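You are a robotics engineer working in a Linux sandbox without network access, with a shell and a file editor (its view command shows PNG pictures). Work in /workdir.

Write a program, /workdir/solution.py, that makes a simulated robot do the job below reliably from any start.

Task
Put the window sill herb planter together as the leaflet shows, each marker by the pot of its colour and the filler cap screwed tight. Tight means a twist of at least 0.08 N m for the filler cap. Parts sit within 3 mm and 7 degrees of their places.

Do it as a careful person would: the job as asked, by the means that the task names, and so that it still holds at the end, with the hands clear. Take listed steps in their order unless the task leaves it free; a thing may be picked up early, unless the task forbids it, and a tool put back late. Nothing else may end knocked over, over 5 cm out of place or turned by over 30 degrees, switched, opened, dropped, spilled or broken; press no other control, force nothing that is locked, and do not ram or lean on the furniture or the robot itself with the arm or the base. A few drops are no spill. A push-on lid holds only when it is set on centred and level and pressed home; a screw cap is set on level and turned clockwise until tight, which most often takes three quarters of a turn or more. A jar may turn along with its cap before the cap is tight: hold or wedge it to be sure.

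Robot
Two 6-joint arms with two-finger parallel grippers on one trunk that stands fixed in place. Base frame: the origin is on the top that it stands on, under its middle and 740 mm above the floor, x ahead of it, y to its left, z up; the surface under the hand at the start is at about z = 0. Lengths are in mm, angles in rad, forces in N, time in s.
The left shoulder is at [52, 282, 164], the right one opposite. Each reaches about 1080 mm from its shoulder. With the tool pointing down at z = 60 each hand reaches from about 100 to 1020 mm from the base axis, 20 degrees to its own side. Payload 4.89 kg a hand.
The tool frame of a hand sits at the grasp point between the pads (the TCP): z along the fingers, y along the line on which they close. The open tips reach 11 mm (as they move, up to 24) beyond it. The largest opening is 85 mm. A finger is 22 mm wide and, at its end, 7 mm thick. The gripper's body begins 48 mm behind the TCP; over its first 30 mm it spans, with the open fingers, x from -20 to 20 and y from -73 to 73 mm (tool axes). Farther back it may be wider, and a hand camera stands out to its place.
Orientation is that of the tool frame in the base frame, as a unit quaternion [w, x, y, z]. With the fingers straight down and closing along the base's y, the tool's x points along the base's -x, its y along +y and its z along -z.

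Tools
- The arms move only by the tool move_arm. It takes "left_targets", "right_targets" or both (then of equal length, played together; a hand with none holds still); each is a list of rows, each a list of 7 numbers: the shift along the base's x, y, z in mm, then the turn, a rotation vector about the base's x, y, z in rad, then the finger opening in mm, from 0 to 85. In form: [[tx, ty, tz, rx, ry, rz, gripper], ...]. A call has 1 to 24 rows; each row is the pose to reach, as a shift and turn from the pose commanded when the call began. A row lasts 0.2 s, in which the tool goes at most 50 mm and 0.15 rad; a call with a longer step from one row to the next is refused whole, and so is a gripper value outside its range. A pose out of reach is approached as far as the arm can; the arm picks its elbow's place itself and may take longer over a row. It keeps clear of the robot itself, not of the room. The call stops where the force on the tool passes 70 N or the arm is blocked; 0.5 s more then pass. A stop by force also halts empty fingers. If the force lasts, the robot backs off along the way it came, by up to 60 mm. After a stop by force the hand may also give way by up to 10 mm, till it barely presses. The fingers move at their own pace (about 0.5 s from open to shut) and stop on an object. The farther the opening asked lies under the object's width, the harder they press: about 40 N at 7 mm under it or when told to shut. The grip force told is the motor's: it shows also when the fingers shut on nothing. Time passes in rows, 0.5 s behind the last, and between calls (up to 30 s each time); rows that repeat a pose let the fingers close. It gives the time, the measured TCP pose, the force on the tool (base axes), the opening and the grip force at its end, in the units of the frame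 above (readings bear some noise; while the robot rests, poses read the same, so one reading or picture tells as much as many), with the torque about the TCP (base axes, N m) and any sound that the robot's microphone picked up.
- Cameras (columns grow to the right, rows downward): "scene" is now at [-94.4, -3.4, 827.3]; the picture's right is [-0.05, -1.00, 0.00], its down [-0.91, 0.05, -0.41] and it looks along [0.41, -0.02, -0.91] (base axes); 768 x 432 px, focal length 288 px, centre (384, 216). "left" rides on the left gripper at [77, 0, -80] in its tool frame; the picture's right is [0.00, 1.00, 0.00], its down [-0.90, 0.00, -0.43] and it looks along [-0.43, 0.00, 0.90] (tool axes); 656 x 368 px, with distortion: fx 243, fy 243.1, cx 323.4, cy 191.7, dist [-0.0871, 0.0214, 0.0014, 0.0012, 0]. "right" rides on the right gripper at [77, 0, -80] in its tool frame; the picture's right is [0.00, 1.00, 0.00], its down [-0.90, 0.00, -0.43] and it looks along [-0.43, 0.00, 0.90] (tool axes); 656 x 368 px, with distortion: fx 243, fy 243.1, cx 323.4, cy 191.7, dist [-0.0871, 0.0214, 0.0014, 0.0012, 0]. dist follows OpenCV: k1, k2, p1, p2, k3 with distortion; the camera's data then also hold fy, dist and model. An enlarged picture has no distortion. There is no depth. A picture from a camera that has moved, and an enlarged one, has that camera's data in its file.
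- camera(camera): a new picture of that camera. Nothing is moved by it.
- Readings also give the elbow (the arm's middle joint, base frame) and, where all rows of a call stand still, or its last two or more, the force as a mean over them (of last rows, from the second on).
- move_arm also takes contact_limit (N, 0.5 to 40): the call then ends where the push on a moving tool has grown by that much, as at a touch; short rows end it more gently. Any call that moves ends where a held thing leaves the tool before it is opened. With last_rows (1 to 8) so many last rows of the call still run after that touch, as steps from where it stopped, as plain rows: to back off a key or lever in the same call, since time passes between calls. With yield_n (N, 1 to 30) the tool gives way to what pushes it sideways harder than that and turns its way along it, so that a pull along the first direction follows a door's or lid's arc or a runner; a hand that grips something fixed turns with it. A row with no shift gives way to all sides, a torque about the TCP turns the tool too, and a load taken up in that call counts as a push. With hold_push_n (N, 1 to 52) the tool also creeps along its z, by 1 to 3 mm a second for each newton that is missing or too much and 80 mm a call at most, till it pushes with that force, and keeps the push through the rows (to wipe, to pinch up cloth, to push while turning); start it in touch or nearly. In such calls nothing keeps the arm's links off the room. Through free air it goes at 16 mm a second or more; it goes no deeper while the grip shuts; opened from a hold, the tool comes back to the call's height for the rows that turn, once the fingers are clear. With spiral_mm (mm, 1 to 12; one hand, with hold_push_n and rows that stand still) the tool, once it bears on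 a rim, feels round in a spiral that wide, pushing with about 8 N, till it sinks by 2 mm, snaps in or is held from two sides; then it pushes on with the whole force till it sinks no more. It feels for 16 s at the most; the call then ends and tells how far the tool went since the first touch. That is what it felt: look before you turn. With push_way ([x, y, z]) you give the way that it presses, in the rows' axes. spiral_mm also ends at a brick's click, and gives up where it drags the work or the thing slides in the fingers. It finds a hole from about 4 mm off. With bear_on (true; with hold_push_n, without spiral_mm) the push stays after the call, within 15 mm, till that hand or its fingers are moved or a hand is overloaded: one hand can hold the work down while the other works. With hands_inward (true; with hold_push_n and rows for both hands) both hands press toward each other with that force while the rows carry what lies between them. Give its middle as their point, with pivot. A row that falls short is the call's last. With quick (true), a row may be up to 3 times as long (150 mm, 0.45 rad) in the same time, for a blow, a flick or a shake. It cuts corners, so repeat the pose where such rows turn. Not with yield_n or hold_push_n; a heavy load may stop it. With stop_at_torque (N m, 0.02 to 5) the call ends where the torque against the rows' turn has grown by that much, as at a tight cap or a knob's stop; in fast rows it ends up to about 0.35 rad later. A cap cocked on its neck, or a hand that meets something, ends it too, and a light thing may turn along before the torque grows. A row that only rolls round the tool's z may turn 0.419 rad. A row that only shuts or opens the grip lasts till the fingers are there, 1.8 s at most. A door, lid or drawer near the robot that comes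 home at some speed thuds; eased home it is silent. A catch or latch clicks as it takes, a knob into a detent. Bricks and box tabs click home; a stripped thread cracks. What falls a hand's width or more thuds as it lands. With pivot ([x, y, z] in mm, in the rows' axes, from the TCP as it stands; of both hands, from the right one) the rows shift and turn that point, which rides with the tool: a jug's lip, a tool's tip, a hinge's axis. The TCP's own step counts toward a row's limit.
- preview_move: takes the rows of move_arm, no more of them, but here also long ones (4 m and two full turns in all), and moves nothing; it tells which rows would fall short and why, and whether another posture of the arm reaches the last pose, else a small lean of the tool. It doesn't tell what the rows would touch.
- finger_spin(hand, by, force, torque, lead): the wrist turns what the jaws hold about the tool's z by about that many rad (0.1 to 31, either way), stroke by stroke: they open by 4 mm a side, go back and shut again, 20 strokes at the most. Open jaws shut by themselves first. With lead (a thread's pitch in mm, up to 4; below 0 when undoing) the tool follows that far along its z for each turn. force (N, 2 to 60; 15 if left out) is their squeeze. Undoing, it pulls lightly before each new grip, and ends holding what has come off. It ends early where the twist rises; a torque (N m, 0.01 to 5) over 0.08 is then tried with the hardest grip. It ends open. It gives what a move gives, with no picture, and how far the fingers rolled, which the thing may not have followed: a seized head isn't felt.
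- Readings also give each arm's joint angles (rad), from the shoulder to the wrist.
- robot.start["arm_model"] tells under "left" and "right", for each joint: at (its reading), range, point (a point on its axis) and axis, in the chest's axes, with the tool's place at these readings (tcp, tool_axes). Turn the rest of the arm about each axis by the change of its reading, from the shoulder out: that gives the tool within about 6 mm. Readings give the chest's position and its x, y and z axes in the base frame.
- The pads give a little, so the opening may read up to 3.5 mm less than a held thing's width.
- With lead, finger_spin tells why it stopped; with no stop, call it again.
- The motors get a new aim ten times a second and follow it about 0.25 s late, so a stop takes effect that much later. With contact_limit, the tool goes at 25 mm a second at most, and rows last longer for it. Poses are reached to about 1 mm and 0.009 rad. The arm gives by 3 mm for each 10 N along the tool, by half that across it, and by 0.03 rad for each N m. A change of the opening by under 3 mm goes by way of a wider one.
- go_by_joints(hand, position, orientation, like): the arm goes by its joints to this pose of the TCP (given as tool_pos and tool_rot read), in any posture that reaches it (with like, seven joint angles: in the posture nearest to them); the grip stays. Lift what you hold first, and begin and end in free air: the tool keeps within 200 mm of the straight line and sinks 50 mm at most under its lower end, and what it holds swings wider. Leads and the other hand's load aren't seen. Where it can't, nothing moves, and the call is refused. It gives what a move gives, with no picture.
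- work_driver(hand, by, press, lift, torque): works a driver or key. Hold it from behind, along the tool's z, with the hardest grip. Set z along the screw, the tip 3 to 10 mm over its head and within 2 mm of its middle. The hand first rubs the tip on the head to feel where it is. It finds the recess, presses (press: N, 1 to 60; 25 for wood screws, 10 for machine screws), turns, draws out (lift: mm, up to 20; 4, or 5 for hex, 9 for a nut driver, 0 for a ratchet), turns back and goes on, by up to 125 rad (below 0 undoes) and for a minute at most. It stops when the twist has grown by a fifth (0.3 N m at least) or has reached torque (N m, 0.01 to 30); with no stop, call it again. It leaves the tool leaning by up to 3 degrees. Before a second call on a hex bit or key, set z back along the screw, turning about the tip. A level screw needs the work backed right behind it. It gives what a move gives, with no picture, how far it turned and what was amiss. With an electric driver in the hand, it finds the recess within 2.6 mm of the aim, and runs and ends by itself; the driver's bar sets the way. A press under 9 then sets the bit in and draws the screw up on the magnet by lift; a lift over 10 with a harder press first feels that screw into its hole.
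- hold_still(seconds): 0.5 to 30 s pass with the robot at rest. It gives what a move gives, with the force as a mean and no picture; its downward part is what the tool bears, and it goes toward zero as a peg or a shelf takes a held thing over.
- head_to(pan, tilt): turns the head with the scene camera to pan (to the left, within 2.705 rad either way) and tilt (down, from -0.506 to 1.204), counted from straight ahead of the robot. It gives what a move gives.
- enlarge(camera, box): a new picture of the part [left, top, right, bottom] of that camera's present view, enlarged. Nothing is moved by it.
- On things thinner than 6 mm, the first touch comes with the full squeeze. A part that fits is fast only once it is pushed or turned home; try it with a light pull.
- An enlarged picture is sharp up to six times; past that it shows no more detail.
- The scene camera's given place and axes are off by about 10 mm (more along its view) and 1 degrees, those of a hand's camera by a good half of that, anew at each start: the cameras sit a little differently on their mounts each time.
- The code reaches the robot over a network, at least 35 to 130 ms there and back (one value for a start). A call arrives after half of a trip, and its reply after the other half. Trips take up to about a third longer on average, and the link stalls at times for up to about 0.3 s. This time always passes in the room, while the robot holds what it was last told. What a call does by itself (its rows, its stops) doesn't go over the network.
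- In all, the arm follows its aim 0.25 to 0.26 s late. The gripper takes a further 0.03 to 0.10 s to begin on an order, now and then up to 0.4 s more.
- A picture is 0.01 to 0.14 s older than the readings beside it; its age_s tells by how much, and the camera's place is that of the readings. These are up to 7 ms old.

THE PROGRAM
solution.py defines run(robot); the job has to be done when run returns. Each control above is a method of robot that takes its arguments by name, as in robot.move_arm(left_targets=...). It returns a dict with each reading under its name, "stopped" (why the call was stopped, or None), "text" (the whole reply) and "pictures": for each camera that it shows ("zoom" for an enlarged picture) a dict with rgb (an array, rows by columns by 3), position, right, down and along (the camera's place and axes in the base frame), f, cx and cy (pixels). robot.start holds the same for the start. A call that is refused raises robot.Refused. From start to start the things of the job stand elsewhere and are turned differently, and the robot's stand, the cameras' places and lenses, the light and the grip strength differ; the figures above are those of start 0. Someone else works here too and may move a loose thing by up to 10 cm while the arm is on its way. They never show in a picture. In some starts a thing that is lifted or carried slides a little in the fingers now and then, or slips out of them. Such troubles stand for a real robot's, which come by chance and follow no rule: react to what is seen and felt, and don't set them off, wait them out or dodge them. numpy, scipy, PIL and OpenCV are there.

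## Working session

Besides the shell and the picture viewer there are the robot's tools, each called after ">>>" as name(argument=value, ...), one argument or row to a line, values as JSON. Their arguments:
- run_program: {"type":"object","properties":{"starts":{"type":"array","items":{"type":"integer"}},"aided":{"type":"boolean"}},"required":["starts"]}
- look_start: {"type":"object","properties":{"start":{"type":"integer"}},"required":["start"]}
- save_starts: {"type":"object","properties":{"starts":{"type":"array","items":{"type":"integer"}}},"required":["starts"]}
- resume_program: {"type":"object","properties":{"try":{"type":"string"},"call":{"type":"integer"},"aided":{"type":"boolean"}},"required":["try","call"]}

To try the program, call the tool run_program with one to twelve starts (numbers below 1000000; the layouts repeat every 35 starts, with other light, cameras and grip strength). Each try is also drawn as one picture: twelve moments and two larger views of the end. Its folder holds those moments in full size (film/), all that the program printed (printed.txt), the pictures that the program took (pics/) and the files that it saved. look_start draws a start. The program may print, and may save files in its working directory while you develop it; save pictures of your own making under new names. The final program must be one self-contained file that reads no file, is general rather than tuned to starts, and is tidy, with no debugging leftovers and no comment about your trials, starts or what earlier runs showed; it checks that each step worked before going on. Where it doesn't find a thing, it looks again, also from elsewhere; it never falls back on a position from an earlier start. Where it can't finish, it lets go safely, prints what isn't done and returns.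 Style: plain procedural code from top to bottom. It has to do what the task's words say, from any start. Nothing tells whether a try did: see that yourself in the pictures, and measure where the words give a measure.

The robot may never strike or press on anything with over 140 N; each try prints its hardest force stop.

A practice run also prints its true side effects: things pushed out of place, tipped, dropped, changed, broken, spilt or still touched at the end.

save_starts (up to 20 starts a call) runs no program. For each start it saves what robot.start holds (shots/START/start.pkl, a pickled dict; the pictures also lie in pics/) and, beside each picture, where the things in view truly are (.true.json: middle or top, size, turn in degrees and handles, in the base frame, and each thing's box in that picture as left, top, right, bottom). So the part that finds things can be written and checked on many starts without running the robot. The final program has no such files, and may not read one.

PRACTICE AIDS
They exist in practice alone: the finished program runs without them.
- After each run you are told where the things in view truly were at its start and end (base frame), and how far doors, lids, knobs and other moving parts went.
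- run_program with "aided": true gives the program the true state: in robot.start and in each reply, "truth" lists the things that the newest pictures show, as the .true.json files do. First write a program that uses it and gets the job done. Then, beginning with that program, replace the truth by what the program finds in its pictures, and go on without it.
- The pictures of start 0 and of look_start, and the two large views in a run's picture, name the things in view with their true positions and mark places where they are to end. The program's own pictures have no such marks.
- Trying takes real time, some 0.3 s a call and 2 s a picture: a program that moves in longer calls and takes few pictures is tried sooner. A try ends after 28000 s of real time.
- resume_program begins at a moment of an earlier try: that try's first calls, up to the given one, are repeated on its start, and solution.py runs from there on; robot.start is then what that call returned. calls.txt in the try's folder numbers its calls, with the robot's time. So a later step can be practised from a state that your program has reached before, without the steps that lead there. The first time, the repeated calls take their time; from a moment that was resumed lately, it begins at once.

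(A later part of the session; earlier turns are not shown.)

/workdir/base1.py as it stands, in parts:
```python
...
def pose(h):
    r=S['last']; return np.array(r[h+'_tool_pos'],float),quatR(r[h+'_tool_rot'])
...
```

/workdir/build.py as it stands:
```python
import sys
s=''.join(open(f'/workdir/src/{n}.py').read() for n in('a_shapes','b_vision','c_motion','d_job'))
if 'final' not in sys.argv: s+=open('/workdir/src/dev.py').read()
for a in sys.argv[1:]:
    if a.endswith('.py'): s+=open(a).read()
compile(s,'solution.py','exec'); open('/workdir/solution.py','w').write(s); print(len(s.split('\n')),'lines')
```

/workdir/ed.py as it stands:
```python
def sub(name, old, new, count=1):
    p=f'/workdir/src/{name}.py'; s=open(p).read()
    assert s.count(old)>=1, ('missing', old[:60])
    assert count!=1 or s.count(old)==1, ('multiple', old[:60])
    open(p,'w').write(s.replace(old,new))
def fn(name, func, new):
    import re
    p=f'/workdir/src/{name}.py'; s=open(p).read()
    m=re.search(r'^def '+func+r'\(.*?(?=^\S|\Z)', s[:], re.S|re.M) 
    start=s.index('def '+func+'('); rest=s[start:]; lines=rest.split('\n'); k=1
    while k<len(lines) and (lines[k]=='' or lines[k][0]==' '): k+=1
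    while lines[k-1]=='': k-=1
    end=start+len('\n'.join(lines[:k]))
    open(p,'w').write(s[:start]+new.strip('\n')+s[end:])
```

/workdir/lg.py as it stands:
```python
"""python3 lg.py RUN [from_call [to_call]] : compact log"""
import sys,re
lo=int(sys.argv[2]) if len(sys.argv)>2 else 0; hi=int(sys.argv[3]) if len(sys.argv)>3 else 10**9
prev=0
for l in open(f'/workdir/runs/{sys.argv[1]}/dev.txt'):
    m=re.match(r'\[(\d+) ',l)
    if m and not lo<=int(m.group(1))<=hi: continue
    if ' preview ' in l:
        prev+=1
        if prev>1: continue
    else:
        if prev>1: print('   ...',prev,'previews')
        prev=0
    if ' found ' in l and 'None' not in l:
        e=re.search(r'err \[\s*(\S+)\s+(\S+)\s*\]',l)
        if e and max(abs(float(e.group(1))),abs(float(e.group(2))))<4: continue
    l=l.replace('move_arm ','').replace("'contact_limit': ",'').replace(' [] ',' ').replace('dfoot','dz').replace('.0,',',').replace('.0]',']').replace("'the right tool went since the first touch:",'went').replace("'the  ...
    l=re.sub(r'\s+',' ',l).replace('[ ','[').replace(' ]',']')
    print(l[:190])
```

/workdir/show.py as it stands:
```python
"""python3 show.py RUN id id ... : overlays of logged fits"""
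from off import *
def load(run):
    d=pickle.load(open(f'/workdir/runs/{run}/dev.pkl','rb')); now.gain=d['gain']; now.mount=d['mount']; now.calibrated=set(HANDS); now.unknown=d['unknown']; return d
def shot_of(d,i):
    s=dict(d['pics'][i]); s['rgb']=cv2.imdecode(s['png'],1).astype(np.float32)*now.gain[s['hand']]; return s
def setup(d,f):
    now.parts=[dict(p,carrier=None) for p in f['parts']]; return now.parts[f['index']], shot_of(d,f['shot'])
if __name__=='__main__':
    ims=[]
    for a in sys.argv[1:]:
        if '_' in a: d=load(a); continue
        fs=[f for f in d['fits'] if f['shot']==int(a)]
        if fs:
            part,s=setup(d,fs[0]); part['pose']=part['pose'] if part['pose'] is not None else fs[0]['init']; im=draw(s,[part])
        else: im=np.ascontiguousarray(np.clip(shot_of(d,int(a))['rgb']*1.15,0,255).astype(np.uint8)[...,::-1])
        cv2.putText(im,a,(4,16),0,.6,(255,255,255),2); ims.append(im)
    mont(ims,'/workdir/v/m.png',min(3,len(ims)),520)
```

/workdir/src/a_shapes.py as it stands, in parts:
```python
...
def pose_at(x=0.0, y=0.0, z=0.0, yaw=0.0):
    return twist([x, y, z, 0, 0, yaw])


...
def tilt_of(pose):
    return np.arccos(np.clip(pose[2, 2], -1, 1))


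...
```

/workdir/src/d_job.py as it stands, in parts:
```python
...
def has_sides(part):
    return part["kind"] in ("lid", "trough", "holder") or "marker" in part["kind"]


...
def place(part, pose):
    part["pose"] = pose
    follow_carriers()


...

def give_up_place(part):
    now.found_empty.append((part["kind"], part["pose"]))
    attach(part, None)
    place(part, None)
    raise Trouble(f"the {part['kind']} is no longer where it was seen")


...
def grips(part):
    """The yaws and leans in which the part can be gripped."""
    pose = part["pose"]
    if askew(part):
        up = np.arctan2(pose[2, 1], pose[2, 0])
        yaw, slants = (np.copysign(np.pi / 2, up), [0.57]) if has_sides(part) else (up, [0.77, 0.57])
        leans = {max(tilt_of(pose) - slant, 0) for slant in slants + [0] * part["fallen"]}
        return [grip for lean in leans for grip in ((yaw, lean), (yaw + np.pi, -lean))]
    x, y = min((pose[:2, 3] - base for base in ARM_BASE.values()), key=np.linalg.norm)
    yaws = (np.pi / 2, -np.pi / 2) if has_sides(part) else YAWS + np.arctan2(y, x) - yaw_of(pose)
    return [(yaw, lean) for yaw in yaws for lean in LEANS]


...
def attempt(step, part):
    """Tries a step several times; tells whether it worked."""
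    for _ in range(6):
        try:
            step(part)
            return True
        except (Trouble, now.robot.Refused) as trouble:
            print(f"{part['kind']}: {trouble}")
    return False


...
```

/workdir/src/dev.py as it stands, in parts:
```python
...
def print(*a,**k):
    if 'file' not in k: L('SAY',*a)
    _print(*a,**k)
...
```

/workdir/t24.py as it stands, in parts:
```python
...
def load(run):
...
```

```bash
cd /workdir; for s in 0 3 5 9; do echo == $s; python3 lg.py 025_start$s | grep "INJECT\|attitude\|LAY\|GAVE" | sed 's/ # .*//; s/ SAY//' | cut -c1-130; done
```

```text
== 0
[63 111s] INJECT cap rim 
[101 184s] attitude cap 0.99 err [0.6 0.1] dz 2.9 tilt 31.0/31 true [377, -152, 87]
[150 316s] INJECT tube carry 
[296 539s] INJECT basil pot carry 
[330 609s] attitude basil pot 0.57 err [1.5 -1.9] dz 17.1 tilt 81.2/81 true [628, 299, 23]
[338 627s] LAY DOWN 
[414 748s] INJECT chives marker carry 
[449 814s] attitude chives marker 0.89 err [0.6 1.6] dz 0.2 dyaw -0.2 tilt 90.0/90 true [415, -275, 30]
[465 843s] attitude chives marker 0.88 err [0.4 0.5] dz -0.6 dyaw 0.3 tilt 89.8/90 true [414, -277, 30]
[483 873s] attitude chives marker 0.82 err [0.5 0.8] dz -0.8 dyaw 0.7 tilt 89.9/90 true [413, -280, 30]
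[499 902s] attitude chives marker 0.95 err [0.4 0.9] dz -1.0 dyaw 0.6 tilt 89.9/90 true [413, -284, 30]
[516 932s] attitude chives marker 0.84 err [0. 0.4] dz 0.5 dyaw -0.5 tilt 89.9/90 true [411, -299, 30]
[525 949s] GAVE UP chives marker 
[554 1004s] INJECT sage marker seat 
== 3
[68 121s] INJECT cap carry 
[172 322s] INJECT stick carry 
[231 416s] INJECT cup carry 
[319 559s] attitude cup 0.29 err [128. -37.5] dz -10.0 tilt 81.4/0 true [401, 64, 57]
[341 622s] attitude cup 0.27 err [110.9 16.2] dz -51.3 tilt 99.7/0 true [400, -12, 57]
[363 681s] attitude cup 0.31 err [6.8 -3.3] dz 3.9 tilt 78.2/180 true [304, 321, 30]
[386 743s] attitude cup 0.35 err [-23.1 -213.7] dz -46.9 tilt 79.7/0 true [400, -12, 57]
[408 808s] attitude cup 0.29 err [116.6 -17.] dz -61.1 tilt 104.0/0 true [401, 64, 57]
[424 868s] GAVE UP cup 
[541 1082s] attitude basil pot 0.29 err [0.1 1.] dz 15.6 tilt 37.9/0 true [404, 140, 56]
[595 1205s] GAVE UP basil pot 
[624 1246s] INJECT sage pot seat 
[722 1386s] INJECT basil marker carry 
[757 1448s] attitude basil marker 0.82 err [-1.8 3.9] dz 0.3 dyaw -0.1 tilt 91.0/90 true [342, -318, 2]
[767 1466s] LAY DOWN 
[772 1480s] GAVE UP basil marker 
== 5
[66 113s] INJECT cap rim 
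[105 184s] attitude cap 0.98 err [0.2 0.] dz 1.9 tilt 34.4/34 true [415, -123, 87]
[184 356s] INJECT stick carry 
[219 423s] attitude stick 0.96 err [0. 0.4] dz -1.1 tilt 0.2/0 true [436, -206, 48]
[256 474s] INJECT cup lift 
[338 618s] attitude cup 0.21 err [-216.3 152.2] dz 18.8 tilt 115.9/81 true [452, 343, 23]
[359 673s] attitude cup 0.17 err [-86.3 82.7] dz -43.1 tilt 94.9/0 true [433, 13, 57]
[382 740s] attitude cup 0.29 err [138.2 -100.7] dz -9.6 tilt 81.3/0 true [434, -63, 57]
[404 801s] attitude cup 0.64 err [3.3 -1.2] dz 13.9 tilt 81.7/81 true [452, 343, 23]
[416 821s] LAY DOWN 
[496 939s] INJECT chives pot carry 
[530 1006s] attitude chives pot 0.85 err [1.6 3.4] dz 14.7 tilt 80.7/81 true [302, 111, 23]
[565 1067s] INJECT chives marker lift 
[600 1132s] attitude chives marker 0.71 err [3.9 -3.3] dz -0.1 dyaw 179.4 tilt 90.3/90 true [347, -300, 30]
[641 1210s] attitude chives marker 0.69 err [4.3 -3.2] dz 0.0 dyaw 179.7 tilt 90.5/90 true [337, -305, 30]
[657 1237s] attitude chives marker 0.67 err [4.6 -2.8] dz -1.1 dyaw 178.9 tilt 88.1/90 true [337, -305, 30]
[670 1262s] attitude chives marker 0.75 err [4.6 -2.9] dz 0.2 dyaw 179.7 tilt 90.3/90 true [337, -305, 30]
[682 1286s] attitude chives marker 0.66 err [3.6 -3.5] dz -0.0 dyaw 179.7 tilt 90.6/90 true [335, -306, 30]
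[687 1298s] GAVE UP chives marker 
== 9
[58 105s] INJECT cap seat 
[97 216s] INJECT tube seat 
[131 286s] attitude tube 0.83 err [-0.6 -0.4] dz -0.3 tilt 0.3/0 true [383, -111, 113]
[161 331s] INJECT stick lift 
[290 527s] INJECT basil pot lift 
[324 595s] attitude basil pot 0.84 err [-0.2 -0.8] dz 11.5 tilt 81.3/81 true [326, 252, 23]
[337 628s] attitude basil pot 0.86 err [-0.4 -0.9] dz 11.4 tilt 81.1/81 true [326, 252, 23]
[351 661s] attitude basil pot 0.88 err [-0.4 -0.9] dz 11.8 tilt 81.2/81 true [326, 252, 23]
[364 692s] attitude basil pot 0.87 err [-0.4 -0.8] dz 11.7 tilt 81.2/81 true [326, 252, 23]
[380 727s] attitude basil pot 0.89 err [-0.4 -0.9] dz 11.6 tilt 81.1/81 true [326, 252, 23]
[387 748s] GAVE UP basil pot 
[467 853s] INJECT sage marker carry 
[502 922s] attitude sage marker 0.93 err [-0.2 -0.3] dz -0.4 dyaw -0.0 tilt 90.5/90 true [365, -205, 2]
[513 944s] LAY DOWN 
[519 960s] GAVE UP sage marker 
```

```bash
cd /workdir && python3 lg.py 025_start0 | awk '/attitude chives marker/{f=1} f{print; n++} n>6{exit}' 2>/dev/null; echo; python3 lg.py 025_start9 2>/dev/null | awk '/attitude basil pot/{f=1} f{print; n++} n>6{exit}'; echo;  python3 lg.py 025_start9 2>/dev/null | awk '/LAY DOWN/{c++} /attitude sage marker/{f=1} f{print; n++} n>13{exit}'
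```

```text
[449 814s] attitude chives marker 0.89 err [0.6 1.6] dz 0.2 dyaw -0.2 tilt 90.0/90 true [415, -275, 30] # [142, 143, 144] 
[449 814s] plan chives marker [436.1 -276.5 30.2] right (0, 0, 31) yaw 90 lean 1.570733702856238 
[451 824s] look r chives marker OK [0.98] moved [-0.1 -0.1 -0.] err [0.5 1.5] dz 0.2 dyaw -0.3 tilt 90.0/90 true [415, -275, 30] # 145 
[454 827s] look r chives marker OK [0.96] moved [0.1 -0. -0.] err [0.6 1.5] dz 0.2 dyaw -0.3 tilt 90.0/90 true [415, -275, 30] # 146 
[458 830s] r {5} [405.9 -272.1 65.6] w 44.0 F [-0.3, 1.4, 0.7] TOUCH 
[458 831s] SAY chives marker: the fingers met something on their way to the chives marker 
[458 831s] INSTALL chives marker 

[324 595s] attitude basil pot 0.84 err [-0.2 -0.8] dz 11.5 tilt 81.3/81 true [326, 252, 23] # [105, 106, 107] 
[324 595s] preview l [-26.7 -36.4 -145.4 0.6 -0.5 -1.2 62.] left hand would fall short: row 16, 17, 18 (row 16: the arm would meet the robot's body; short by 37.0 mm and 0.0 rad; another pos
   ... 24 previews
[325 607s] plan basil pot [374.8 266.2 14.6] left (0, 0, 57) yaw 87 lean 1.4189358212406735 
[327 613s] look l basil pot OK [0.87] moved [0.1 -0.1 0.] err [-0.1 -0.9] dz 11.5 tilt 81.3/81 true [326, 252, 23] # 108 
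[329 614s] look l basil pot OK [0.84] moved [-0.2 -0.1 -0.] err [-0.3 -1.] dz 11.5 tilt 81.3/81 true [326, 252, 23] # 109 
[330 614s] l {5} [320.5 250.8 81.5] w 62.6 F [-0.1, -0.1, 2.6] TOUCH 

[502 922s] attitude sage marker 0.93 err [-0.2 -0.3] dz -0.4 dyaw -0.0 tilt 90.5/90 true [365, -205, 2] # [162, 163, 164] 
[502 922s] plan sage marker [362.8 -225.6 2.] right (0, 0, 31) yaw 270 lean -1.5791262064447207 
[505 936s] look r sage marker OK [0.97] moved [0.3 0.2 -0.] err [0.2 -0.1] dz -0.4 dyaw -0.3 tilt 90.5/90 true [365, -205, 2] # 165 
[507 938s] look r sage marker OK [0.92] moved [0.4 -0.2 0.] err [0.6 -0.3] dz -0.4 dyaw -0.3 tilt 90.5/90 true [365, -205, 2] # 166 
[511 940s] r {5} [365.5 -195.1 24.] w 42.9 F [-0.9, 0.1, -0.3] 
[513 944s] LAY DOWN 
[515 947s] r {5} [222.6 -104.3 24.1] w 34.1 F [-0.3, 0.3, 1.2] TOUCH 
[519 960s] SAY sage marker: no hand reaches the sage marker 
[519 960s] INSTALL sage marker 
[519 960s] SAY sage marker: no hand reaches the sage marker 
[519 960s] INSTALL sage marker 
[519 960s] SAY sage marker: no hand reaches the sage marker 
[519 960s] INSTALL sage marker 
[519 960s] SAY sage marker: no hand reaches the sage marker Exception ignored on flushing sys.stdout:
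BrokenPipeError: [Errno 32] Broken pipe
```

```bash
cd /workdir && awk '/LAY DOWN/{n=0;f=1;buf=""} f&&n<9{buf=buf"\n"substr($0,1,230);n++} END{print buf}' runs/025_start9/dev.txt; cat > t31.py <<'E'
from t24 import *
for run in ('025_start9','025_start3'):
    d=pickle.load(open(f'runs/{run}/dev.pkl','rb'))
    a=[a for a in d['atts'] if 'marker' in a['kind']][-1]; print(run,'up in marker frame',a['pose'][2,:3].round(2))
E
python3 t31.py
```

```text
[513 944s] LAY DOWN
[515 947s]     move_arm r {'contact_limit': 5} [ 222.6 -104.3   24.1] w 34.1 F [-0.3, 0.3, 1.2] [] TOUCH
[519 960s] SAY sage marker: no hand reaches the sage marker
[519 960s] INSTALL sage marker
[519 960s] SAY sage marker: no hand reaches the sage marker
[519 960s] INSTALL sage marker
[519 960s] SAY sage marker: no hand reaches the sage marker
[519 960s] INSTALL sage marker
[519 960s] SAY sage marker: no hand reaches the sage marker
025_start9 up in marker frame [ 0.  1. -0.]
025_start3 up in marker frame [ 0.  1. -0.]
```

```bash
cd /workdir && python3 - <<'E'
from ed import *
sub('d_job','''        give_up_place(part)
    place(part, pose)
''','''        give_up_place(part)
    # Both faces of a marker look alike; the upper one counts as its front, which the wrist has room to be on.
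    place(part, pose @ pose_at(yaw=np.pi * (pose[2, 1] > 0)))
''')
sub('d_job','''        yaw, slants = (np.copysign(np.pi / 2, up), [0.57]) if has_sides(part) else (up, [0.77, 0.57])
        leans = {max(tilt_of(pose) - slant, 0) for slant in slants + [0] * part["fallen"]}
''','''        yaw = np.copysign(np.pi / 2, up) if has_sides(part) else up
        leans = [max(tilt_of(pose) - slant, 0) for slant in [0.77, 0.57] + [0] * part["fallen"]]
''')
sub('d_job','for _ in range(6):\n        try:','for _ in range(9):\n        try:')
E
python3 mkfault.py "{1:{'chives marker':'carry','sage marker':'carry','basil marker':'carry','stick':'carry'},3:{'basil marker':'carry','tube':'carry','chives marker':'seat'},9:{'sage marker':'carry','tube':'lift','chives pot':'carry'},13:{'lid':'carry','stick':'seat','cup':'carry','basil marker':'lift'}}" 1 && python3 build.py x4.py
```

```text
1648 lines
```

>>> run_program(
  starts=[1,3,9,13],
  aided=true,
)

```text
start 1: the program ran to its end; ended at 1347 s after 1226 calls; force stops 0; side effects: none; picture: runs/026_start1/film.png
truly, at the start (base frame, mm): planter trough middle [337.0, -22.0, 33.0], turned -87.0 degrees; planter lid middle [182.0, -15.0, 13.0], turned 94.0 degrees; wick cup middle [275.0, 194.0, 30.0], turned 102.0 degrees; basil pot middle [342.0, 440.0, 51.0], turned -132.0 degrees; basil marker middle [250.0, -283.0, 30.0], turned -89.0 degrees; wick cup middle [-13.0, 90.0, 30.0], turned -5.0 degrees; sage pot middle [379.0, 200.0, 51.0], turned -168.0 degrees; sage marker middle [251.0, -338.0, 30.0], turned -89.0 degrees; wick cup middle [307.0, 317.0, 30.0], turned -5.0 degrees; chives pot middle [400.0, 306.0, 54.0], turned -87.0 degrees; chives marker middle [249.0, -228.0, 30.0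], turned -89.0 degrees; gauge tube middle [310.0, -247.0, 49.0], turned -89.0 degrees; float stick middle [310.0, -317.0, 56.0], turned -89.0 degrees; filler cap middle [74.0, -239.0, 8.0], turned -47.0 degrees; leaflet middle [455.0, 722.0, 133.0], turned -90.0 degrees; parts holder middle [280.0, -283.0, 14.0], turned -89.0 degrees
truly, at the end (base frame, mm): planter trough middle [338.0, -22.0, 33.0], turned -87.0 degrees; planter lid middle [338.0, -23.0, 72.0], turned -87.0 degrees; wick cup middle [346.0, 8.0, 57.0], turned 92.0 degrees; basil pot middle [341.0, 84.0, 87.0], turned -164.0 degrees; basil marker middle [250.0, -283.0, 30.0], turned -89.0 degrees; wick cup middle [341.0, 84.0, 57.0], turned 27.0 degrees; sage pot middle [346.0, 9.0, 87.0], turned 153.0 degrees; sage marker middle [302.0, 5.0, 74.0], turned 94.0 degrees; wick cup middle [350.0, -69.0, 57.0], turned -41.0 degrees; chives pot middle [351.0, -69.0, 90.0], turned -125.0 degrees; chives marker middle [247.0, -238.0, 41.0], turned -87.0 degrees; gauge tube middle [371.0, -134.0, 60.0], turned -122.0 degrees; float stick middle [371.0, -134.0, 72.0], turned -88.0 degrees; filler cap middle [327.0, -137.0, 80.0], turned -85.0 degrees; door panel middle [261.0, 504.0, 74.0], turned -83.0 degrees; leaflet middle [455.0, 722.0, 133.0], turned -90.0 degrees
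stick: the stick left the fingers
chives marker: the chives marker left the fingers
chives marker: the chives marker is no longer where it was seen
chives marker: the chives marker is no longer where it was seen
chives marker: the chives marker is no longer where it was seen
chives marker: the chives marker is no longer where it was seen
chives marker: the chives marker is no longer where it was seen
chives marker: the chives marker is no longer where it was seen
chives marker: the chives marker is no longer where it was seen
chives marker: the chives marker is no longer where it was seen
sage marker: the sage marker left the fingers
basil marker: the fingers met something on their way to the basil marker
basil marker: the fingers met something on their way to the basil marker
basil marker: the fingers met something on their way to the basil marker
basil marker: the fingers met something on their way to the basil marker
basil marker: the fingers met something on their way to the basil marker
basil marker: the fingers met something on their way to the basil marker
basil marker: the fingers met something on their way to the basil marker
basil marker: the fingers met something on their way to the basil marker
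basil marker: the fingers met something on their way to the basil marker
The planter is put together.

start 3: the program ran to its end; ended at 866 s after 716 calls; force stops 0; side effects: none; picture: runs/026_start3/film.png
truly, at the start (base frame, mm): planter trough middle [391.0, 35.0, 33.0], turned -91.0 degrees; planter lid middle [207.0, 85.0, 13.0], turned 86.0 degrees; wick cup middle [95.0, 238.0, 30.0], turned -98.0 degrees; basil pot middle [517.0, 460.0, 51.0], turned 88.0 degrees; basil marker middle [400.0, -285.0, 30.0], turned -80.0 degrees; wick cup middle [194.0, 320.0, 30.0], turned -95.0 degrees; sage pot middle [405.0, 259.0, 51.0], turned 109.0 degrees; sage marker middle [410.0, -339.0, 30.0], turned -80.0 degrees; wick cup middle [391.0, 420.0, 30.0], turned -159.0 degrees; chives pot middle [395.0, 330.0, 54.0], turned -85.0 degrees; chives marker middle [390.0, -231.0, 30.0], turned -80.0 degrees; gauge tube middle [453.0, -240.0, 49.0], turned -80.0 degrees; float stick middle [465.0, -309.0, 56.0], turned -80.0 degrees; filler cap middle [135.0, -151.0, 8.0], turned -169.0 degrees; leaflet middle [588.0, 125.0, 133.0], turned -94.0 degrees; door panel middle [296.0, 547.0, 74.0], turned -90.0 degrees
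truly, at the end (base frame, mm): planter trough middle [391.0, 35.0, 33.0], turned -91.0 degrees; planter lid middle [391.0, 35.0, 72.0], turned -91.0 degrees; wick cup middle [403.0, 65.0, 57.0], turned 148.0 degrees; basil pot middle [404.0, 142.0, 87.0], turned 67.0 degrees; basil marker middle [359.0, 142.0, 74.0], turned 88.0 degrees; wick cup middle [404.0, 141.0, 57.0], turned 16.0 degrees; sage pot middle [403.0, 64.0, 87.0], turned 101.0 degrees; sage marker middle [358.0, 67.0, 74.0], turned -91.0 degrees; wick cup middle [401.0, -11.0, 57.0], turned 96.0 degrees; chives pot middle [402.0, -11.0, 90.0], turned -147.0 degrees; chives marker middle [356.0, -10.0, 74.0], turned -89.0 degrees; gauge tube middle [415.0, -79.0, 60.0], turned -67.0 degrees; float stick middle [415.0, -79.0, 72.0], turned -81.0 degrees; filler cap middle [371.0, -77.0, 80.0], turned 147.0 degrees; door panel middle [296.0, 547.0, 74.0], turned -90.0 degrees; name plate middle [221.0, 547.0, 33.0], turned -90.0 degrees
tube: the tube left the fingers
chives marker: the chives marker left the fingers
basil marker: the basil marker left the fingers
The planter is put together.

start 9: the program ran to its end; ended at 801 s after 651 calls; force stops 0; side effects: none; picture: runs/026_start9/film.png
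truly, at the start (base frame, mm): planter trough middle [386.0, -23.0, 33.0], turned -91.0 degrees; planter lid middle [219.0, -101.0, 13.0], turned -88.0 degrees; wick cup middle [431.0, 372.0, 30.0], turned -105.0 degrees; basil pot middle [395.0, 289.0, 51.0], turned 77.0 degrees; basil marker middle [421.0, -344.0, 30.0], turned -74.0 degrees; wick cup middle [149.0, 138.0, 30.0], turned 57.0 degrees; sage pot middle [324.0, 179.0, 51.0], turned -174.0 degrees; sage marker middle [436.0, -397.0, 30.0], turned -74.0 degrees; wick cup middle [155.0, 249.0, 30.0], turned -151.0 degrees; chives pot middle [322.0, 318.0, 54.0], turned 72.0 degrees; chives marker middle [406.0, -291.0, 30.0], turned -74.0 degrees; gauge tube middle [469.0, -294.0, 49.0], turned -74.0 degrees; float stick middle [488.0, -362.0, 56.0], turned -74.0 degrees; filler cap middle [311.0, -244.0, 8.0], turned 145.0 degrees; leaflet middle [585.0, 41.0, 133.0], turned -86.0 degrees; parts holder middle [450.0, -336.0, 14.0], turned -74.0 degrees
truly, at the end (base frame, mm): planter trough middle [386.0, -24.0, 33.0], turned -91.0 degrees; planter lid middle [386.0, -25.0, 72.0], turned -91.0 degrees; wick cup middle [396.0, -71.0, 57.0], turned 170.0 degrees; basil pot middle [399.0, 81.0, 87.0], turned 55.0 degrees; basil marker middle [354.0, 81.0, 74.0], turned -91.0 degrees; wick cup middle [397.0, 6.0, 57.0], turned 40.0 degrees; sage pot middle [396.0, 6.0, 87.0], turned 168.0 degrees; sage marker middle [353.0, 6.0, 74.0], turned -91.0 degrees; wick cup middle [398.0, 81.0, 57.0], turned 45.0 degrees; chives pot middle [396.0, -71.0, 90.0], turned -85.0 degrees; chives marker middle [351.0, -70.0, 74.0], turned -91.0 degrees; gauge tube middle [410.0, -138.0, 60.0], turned -37.0 degrees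; float stick middle [409.0, -138.0, 72.0], turned -68.0 degrees; filler cap middle [366.0, -137.0, 80.0], turned 127.0 degrees; door panel middle [296.0, 497.0, 74.0], turned -90.0 degrees; name plate middle [221.0, 497.0, 33.0], turned -90.0 degrees
tube: the tube left the fingers
chives pot: the chives pot left the fingers
sage marker: the sage marker left the fingers
The planter is put together.

start 13: the program ran to its end; ended at 531 s after 389 calls; force stops 0; side effects: none; picture: runs/026_start13/film.png
truly, at the start (base frame, mm): planter trough middle [328.0, 1.0, 33.0], turned -89.0 degrees; planter lid middle [181.0, 20.0, 13.0], turned 87.0 degrees; wick cup middle [260.0, 221.0, 30.0], turned -177.0 degrees; basil pot middle [356.0, 351.0, 51.0], turned -145.0 degrees; basil marker middle [368.0, -268.0, 30.0], turned -119.0 degrees; wick cup middle [552.0, 362.0, 30.0], turned -166.0 degrees; sage pot middle [391.0, 227.0, 51.0], turned 113.0 degrees; sage marker middle [341.0, -317.0, 30.0], turned -119.0 degrees; wick cup middle [272.0, 373.0, 30.0], turned 87.0 degrees; chives pot middle [553.0, 280.0, 54.0], turned -26.0 degrees; chives marker middle [394.0, -220.0, 30.0], turned -119.0 degrees; gauge tube middle [437.0, -266.0, 49.0], turned -119.0 degrees; float stick middle [404.0, -328.0, 56.0], turned -119.0 degrees; filler cap middle [259.0, -279.0, 8.0], turned 50.0 degrees; leaflet middle [610.0, -24.0, 133.0], turned -87.0 degrees; door panel middle [296.0, 497.0, 74.0], turned -90.0 degrees
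truly, at the end (base frame, mm): planter trough middle [328.0, 1.0, 33.0], turned -89.0 degrees; planter lid middle [326.0, 1.0, 79.0], turned -44.0 degrees; wick cup middle [260.0, 221.0, 30.0], turned -177.0 degrees; basil pot middle [356.0, 351.0, 51.0], turned -145.0 degrees; basil marker middle [368.0, -268.0, 30.0], turned -119.0 degrees; wick cup middle [552.0, 362.0, 30.0], turned -166.0 degrees; sage pot middle [391.0, 227.0, 51.0], turned 113.0 degrees; sage marker middle [341.0, -317.0, 30.0], turned -119.0 degrees; wick cup middle [272.0, 373.0, 30.0], turned 87.0 degrees; chives pot middle [553.0, 280.0, 54.0], turned -26.0 degrees; chives marker middle [394.0, -220.0, 30.0], turned -119.0 degrees; gauge tube middle [437.0, -266.0, 49.0], turned -119.0 degrees; float stick middle [404.0, -328.0, 56.0], turned -119.0 degrees; filler cap middle [259.0, -279.0, 8.0], turned 50.0 degrees; door panel middle [296.0, 497.0, 74.0], turned -90.0 degrees; name plate middle [221.0, 497.0, 33.0], turned -90.0 degrees
lid: the lid left the fingers
lid: the lid is no longer where it was seen
lid: the lid is no longer where it was seen
lid: the lid is no longer where it was seen
lid: the lid is no longer where it was seen
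lid: the lid is no longer where it was seen
lid: the lid is no longer where it was seen
lid: the lid is no longer where it was seen
lid: the lid is no longer where it was seen
Not done: install the lid
Not done: install the cap
Not done: screw cap
Not done: install the tube
Not done: install the stick
Not done: install the cup
Not done: install the cup
Not done: install the cup
Not done: install the basil pot
Not done: install the sage pot
Not done: install the chives pot
Not done: install the chives marker
Not done: install the sage marker
Not done: install the basil marker
```

```bash
cd /workdir; python3 lg.py 026_start1 2>/dev/null | awk '/INJECT chives/{f=1} /GAVE UP chives/{exit} f' | grep "found chives m\|attitude\|look . chives" | grep -v "dz [4-9][0-9]" | cut -c1-150 | head -14; python3 - <<'E'
import pickle
d=pickle.load(open('/workdir/runs/026_start1/dev.pkl','rb')); print([a['ids'] for a in d['atts']], [s['ids'] for s in d['surveys']][2:4])
E
```

```text
[332 569s] look r chives marker FAIL [0.16] moved [-0. 0. -0.2] err [57.7 166.8] dz 39.8 dyaw 2.0 tilt 0.1/40 true [249, -238, 41] # 96 
[353 603s] found chives marker err [0.9 8.9] dz -4.0 dyaw -0.1 tilt 0.0/40 true [249, -238, 41] 
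[356 620s] look r chives marker FAIL [0.28] moved [-0.7 -12.6 -0.] err [0.3 -3.7] dz -4.0 dyaw 2.9 tilt 0.0/40 true [249, -238, 41] # 107 
[359 623s] look r chives marker FAIL [0.16] moved [-0. -0. -0.4] err [57.8 167.] dz 39.6 dyaw 2.1 tilt 0.1/40 true [249, -238, 41] # 109 
[388 684s] attitude chives marker 0.92 err [-0.6 -4.7] dz 7.3 dyaw 1.9 tilt 39.2/40 true [249, -238, 41] # [120, 121, 122] 
[391 698s] look r chives marker FAIL [0.33] moved [-2.1 0.1 0.] err [-2.1 -4.5] dz 7.3 dyaw -176.1 tilt 39.2/40 true [249, -238, 41] # 123 
[394 702s] look r chives marker FAIL [0.16] moved [-0. 0. -0.3] err [57.6 166.9] dz 39.7 dyaw 1.9 tilt 0.1/40 true [249, -238, 41] # 125 
[415 737s] found chives marker err [-81.5 762.4] dz -14.0 dyaw -177.9 tilt 0.0/40 true [249, -238, 41] 
[424 773s] look r chives marker FAIL [0.2] moved [0. -0. -0.5] err [58. 167.1] dz 39.5 dyaw 2.2 tilt 0.1/40 true [249, -238, 41] # 138 
[445 807s] found chives marker err [-64.2 709.] dz -14.0 dyaw -169.3 tilt 0.0/40 true [249, -238, 41] 
[449 828s] look r chives marker FAIL [0.16] moved [-0. 0. -0.5] err [57.9 167.2] dz 39.5 dyaw 1.9 tilt 0.1/40 true [249, -238, 41] # 150 
[478 889s] attitude chives marker 0.92 err [-0.8 -4.6] dz 7.5 dyaw -179.0 tilt 39.4/40 true [249, -238, 41] # [161, 162, 163] 
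[481 904s] look r chives marker FAIL [0.33] moved [-1.7 0.2 -0.] err [-1.8 -4.4] dz 7.5 dyaw -176.9 tilt 39.4/40 true [249, -238, 41] # 164 
[484 908s] look r chives marker FAIL [0.16] moved [-0. 0. -0.2] err [57.8 167.2] dz 39.7 dyaw 2.0 tilt 0.1/40 true [249, -238, 41] # 166 
[[48, 49, 50], [120, 121, 122], [161, 162, 163], [190, 191, 192], [205, 206, 207], [223, 224, 225]] [[101, 102, 103, 104, 105, 106], [114, 115, 116, 117, 118, 119]]
```

```bash
cd /workdir && python3 show.py 026_start1 107 120 121 122 123
```

```text
(no output)
```

View /workdir/v/m.png

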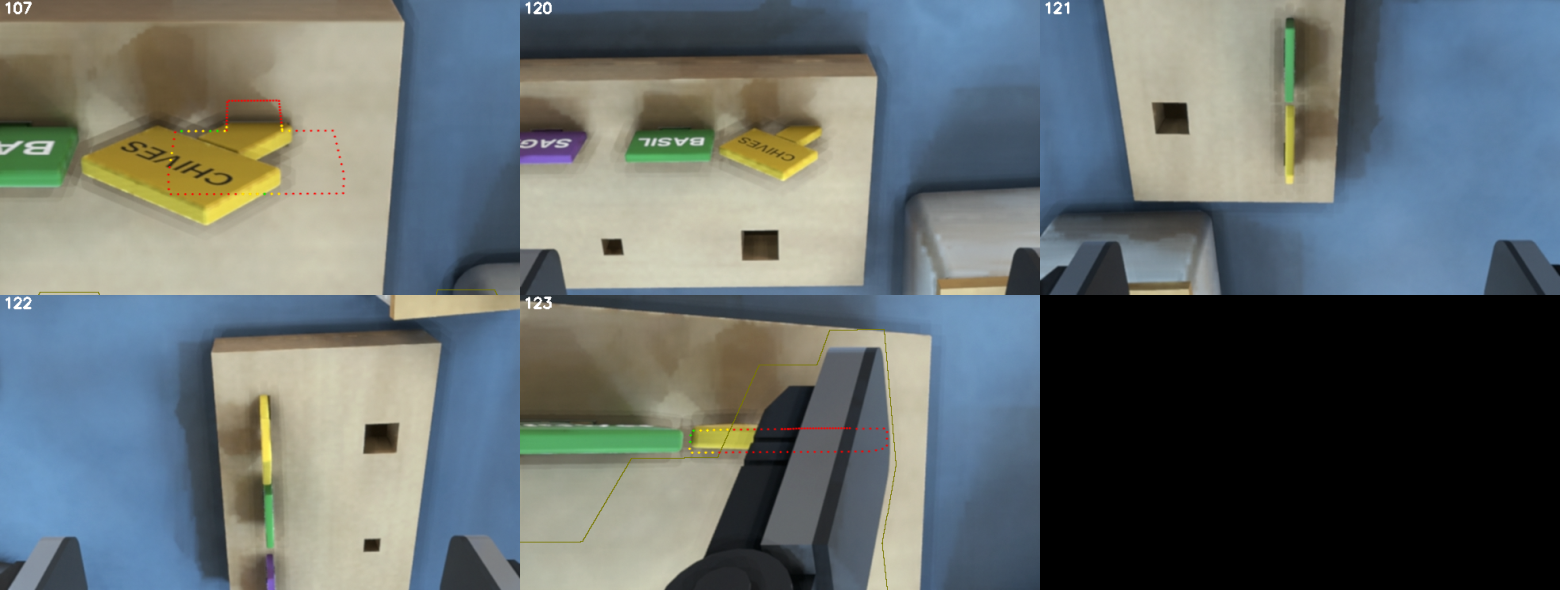

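```bash
cd /workdir && wc -l src/*.py && cat src/a_shapes.py
```

```text
  209 src/a_shapes.py
  363 src/b_vision.py
  287 src/c_motion.py
  667 src/d_job.py
   82 src/dev.py
 1608 total
"""Puts the window sill herb planter together in the order of its leaflet.

Lengths are in mm, angles in rad, and poses are 4 x 4 matrices in the base frame.
Every part is a dict with its kind and its pose as last seen by a hand camera.
"""
from types import SimpleNamespace

import cv2
import numpy as np
from scipy.spatial.transform import Rotation

HANDS = ("left", "right")
HERBS = ("basil", "sage", "chives")
YAWS = np.arange(24) * np.pi / 12
now = SimpleNamespace()


class Trouble(Exception):
    """A step did not work."""


# ---------------------------------------------------------------- poses

def pose_at(x=0.0, y=0.0, z=0.0, yaw=0.0):
    return twist([x, y, z, 0, 0, yaw])


def twist(step):
    """The pose that a shift and a rotation vector describe."""
    pose = np.eye(4)
    pose[:3, :3] = Rotation.from_rotvec(step[3:]).as_matrix()
    pose[:3, 3] = step[:3]
    return pose


def inverse(pose):
    return np.linalg.inv(pose)


def apply(pose, points):
    return np.asarray(points, float) @ pose[:3, :3].T + pose[:3, 3]


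def shifted(pose, x=0.0, y=0.0, z=0.0):
    return pose_at(x, y, z) @ pose


def turn_between(first, second):
    return Rotation.from_matrix(second[:3, :3] @ first[:3, :3].T).as_rotvec()


def distance(first, second):
    return np.linalg.norm(first[:3, 3] - second[:3, 3])


def yaw_of(pose):
    return np.arctan2(pose[1, 0], pose[0, 0])


def tilt_of(pose):
    return np.arccos(np.clip(pose[2, 2], -1, 1))


def wrap(angle):
    return (angle + np.pi) % (2 * np.pi) - np.pi


def ramp(value, low, high):
    return np.clip((value - low) / (high - low), 0, 1)


# ---------------------------------------------------------------- shapes

def spaced(low, high, gap):
    return np.linspace(low, high, int(np.ceil((high - low) / gap)) + 1)


def circle(radius, z, x=0.0, y=0.0, count=48):
    angle = np.arange(count) * 2 * np.pi / count
    return np.column_stack([x + radius * np.cos(angle), y + radius * np.sin(angle), np.full(count, z)])


def cone(foot_radius, top_radius, foot, top, x=0.0, y=0.0):
    """Points on the skin of an upright, cut-off cone."""
    return np.vstack([circle(np.interp(z, (foot, top), (foot_radius, top_radius)), z, x, y)
                      for z in spaced(foot, top, 10)])


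def block(length, width, foot, top):
    """Points on the sides and the top of a box."""
    grid = np.meshgrid(spaced(-length / 2, length / 2, 8), spaced(-width / 2, width / 2, 8), spaced(foot, top, 10))
    x, y, z = (axis.ravel() for axis in grid)
    return np.column_stack([x, y, z])[(abs(x) == length / 2) | (abs(y) == width / 2) | (z == top)]


def round_hole(radius, z, x=0.0, y=0.0, count=32):
    """Points on the edge of a hole, each with the way that leads off the material."""
    points = circle(radius, z, x, y, count)
    return np.hstack([points, ([x, y, z] - points) / radius])


def round_top(radius, z):
    return round_hole(radius, z) * [1, 1, 1, -1, -1, 1]


def square_edge(length, width, z, x=0.0, y=0.0, outward=1, gap=7, share=0.92):
    """Points on the edge of a rectangle, each with the way that leads off the material."""
    rows = []
    for side in (-1, 1):
        rows += [[x + u, y + side * width / 2, z, 0, side * outward, 0]
                 for u in spaced(-length / 2, length / 2, gap) * share]
        rows += [[x + side * length / 2, y + v, z, side * outward, 0, 0]
                 for v in spaced(-width / 2, width / 2, gap / 2) * share]
    return np.array(rows)


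# Places on the lid, from the middle of its top, and on the holder, from the middle of its foot.
HERB_X = {"basil": -106, "sage": -30, "chives": 46}
POT_Y, SLOT_Y, GAUGE, NECK = 10, -34, (113, 26), (113, -18)
LID_TOP = 72
MARKER_SOCKETS = {"chives": (-55, -30, 10), "basil": (0, -30, 10), "sage": (55, -30, 10)}
TUBE_SOCKET, STICK_SOCKET = (-35, 30, 8), (35, 30, 8)

LID_EDGES = np.vstack([square_edge(300, 100, 0), round_hole(8.4, 0, *GAUGE, count=20)]
                      + [round_hole(23.4, 0, x, POT_Y) for x in HERB_X.values()]
                      + [square_edge(12.8, 4.4, 0, x, SLOT_Y, -1, gap=4, share=0.6) for x in HERB_X.values()])

# body: convex pieces whose silhouette has the colour; extra: pieces that only take room;
# edges: sharp edges and the measure that falls across them.
SHAPES = {
    "trough": dict(colour="white", body=[], extra=[block(300, 100, 0, 66)],
                   edges=(square_edge(300, 100, 66, share=0.8), "bright")),
    "lid": dict(colour="wood", body=[], extra=[block(300, 100, -6, 0), block(291, 91, -13, -6), cone(11.4, 11.4, 0, 12, *NECK)],
                edges=(LID_EDGES, "bright")),
    "seated lid": dict(colour="tan", body=[block(300, 100, -6, 0)], extra=[cone(11.4, 11.4, 0, 12, *NECK)],
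                       edges=(LID_EDGES, "bright")),
    "holder": dict(colour="wood", body=[block(170, 110, 0, 28)], extra=[]),
    "cap": dict(colour="bluish", body=[cone(15.9, 15.9, 0, 16)], extra=[], edges=(round_top(15.8, 16), "glossy")),
    "tube": dict(colour="pale", body=[np.vstack([circle(6.6, 0), cone(7.7, 7.7, 4, 53)]), cone(10.4, 10.4, 53, 81)],
                 extra=[], edges=(np.vstack([round_hole(4.6, 81), round_top(10.2, 81)]), "glossy")),
    "stick": dict(colour="red", body=[cone(3.9, 3.9, 0, 77), np.vstack([circle(4, 77), cone(6.2, 6.2, 80, 95)])], extra=[]),
    "cup": dict(colour="dark", body=[cone(18, 23, 0, 44), cone(26, 26, 44, 59)], extra=[],
                edges=(round_hole(20.5, 59, count=64), "lit")),
}
for herb, colour, height in zip(HERBS, ("green", "purple", "yellowish"), (102, 102, 114)):
    SHAPES[herb + " pot"] = dict(colour=colour, body=[cone(15, 20, 0, 50), cone(23, 23, 50, 64)],
                                 extra=[cone(14, 18, 66, height)], edges=(round_hole(20.2, 63.5, count=48), "lit"))
    SHAPES[herb + " marker"] = dict(colour=colour, body=[block(12, 4, 0, 18), block(34, 4, 18, 40)], extra=[])


def askew(part):
    return tilt_of(part["pose"]) > 0.12


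def shape_of(part):
    if part["kind"] == "tube" and part["pose"][2, 3] < (20 if askew(part) else 4):
        return dict(SHAPES["tube"], colour="mint")
    return SHAPES["seated lid" if part["kind"] == "lid" and part.get("seated") else part["kind"]]


def lying_pose(kind):
    """The part at rest on its side, with its middle over the origin."""
    rests = []
    for slope in np.linspace(0, 0.2, 11):
        pose = twist([0, 0, 0, np.pi / 2 - slope, 0, 0])
        points = apply(pose, np.vstack(SHAPES[kind]["body"]))
        (x, y, z), floor = points.mean(axis=0), points[:, 2].min()
        rests.append((z - floor, shifted(pose, -x, -y, -floor)))
    return min(rests, key=lambda rest: rest[0])[1]


def pieces(part):
    shape = shape_of(part)
    return [apply(part["pose"], piece) for piece in shape["body"] + shape["extra"]]


def skin(part):
    return np.vstack(pieces(part))


def middle_of(part):
    return apply(part["pose"], np.vstack(SHAPES[part["kind"]]["body"]).mean(axis=0))


def own_skin(part):
    return skin(dict(part, pose=np.eye(4)))


def fingertip(opening):
    """How far the fingertips reach beyond the TCP."""
    return np.sqrt(57.5 ** 2 - (opening / 2 - 5.5) ** 2) - 33


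def hand_boxes(opening):
    """The gripper, its camera and the wrist as boxes in the tool frame: rows of lowest and highest corner."""
    tip, inner = fingertip(opening), opening / 2
    finger = np.array([[[-11, inner, tip - 8], [11, inner + 7.5, tip]],
                       [[-11, inner, tip - 30], [11, inner + 15, tip - 8]],
                       [[-15, inner, tip - 46], [15, inner + 22, tip - 30]],
                       [[-20, 0, -78], [20, max(62, inner + 32), tip - 46]]])
    finger[3, 0, 1] = 0.7 * inner
    mirrored = np.sort(finger * [1, -1, 1], axis=1)
    rest = [[[-20, -45, -78], [20, 45, -48]], [[-44, -44, -190], [44, 44, -78]],
            [[44, -24, -115], [97, 24, -62]], [[-62, -62, -300], [62, 62, -190]]]
    return np.vstack([finger, mirrored, rest])


def box_corners(box):
    return np.array(np.meshgrid(*box.T)).reshape(3, -1).T
```

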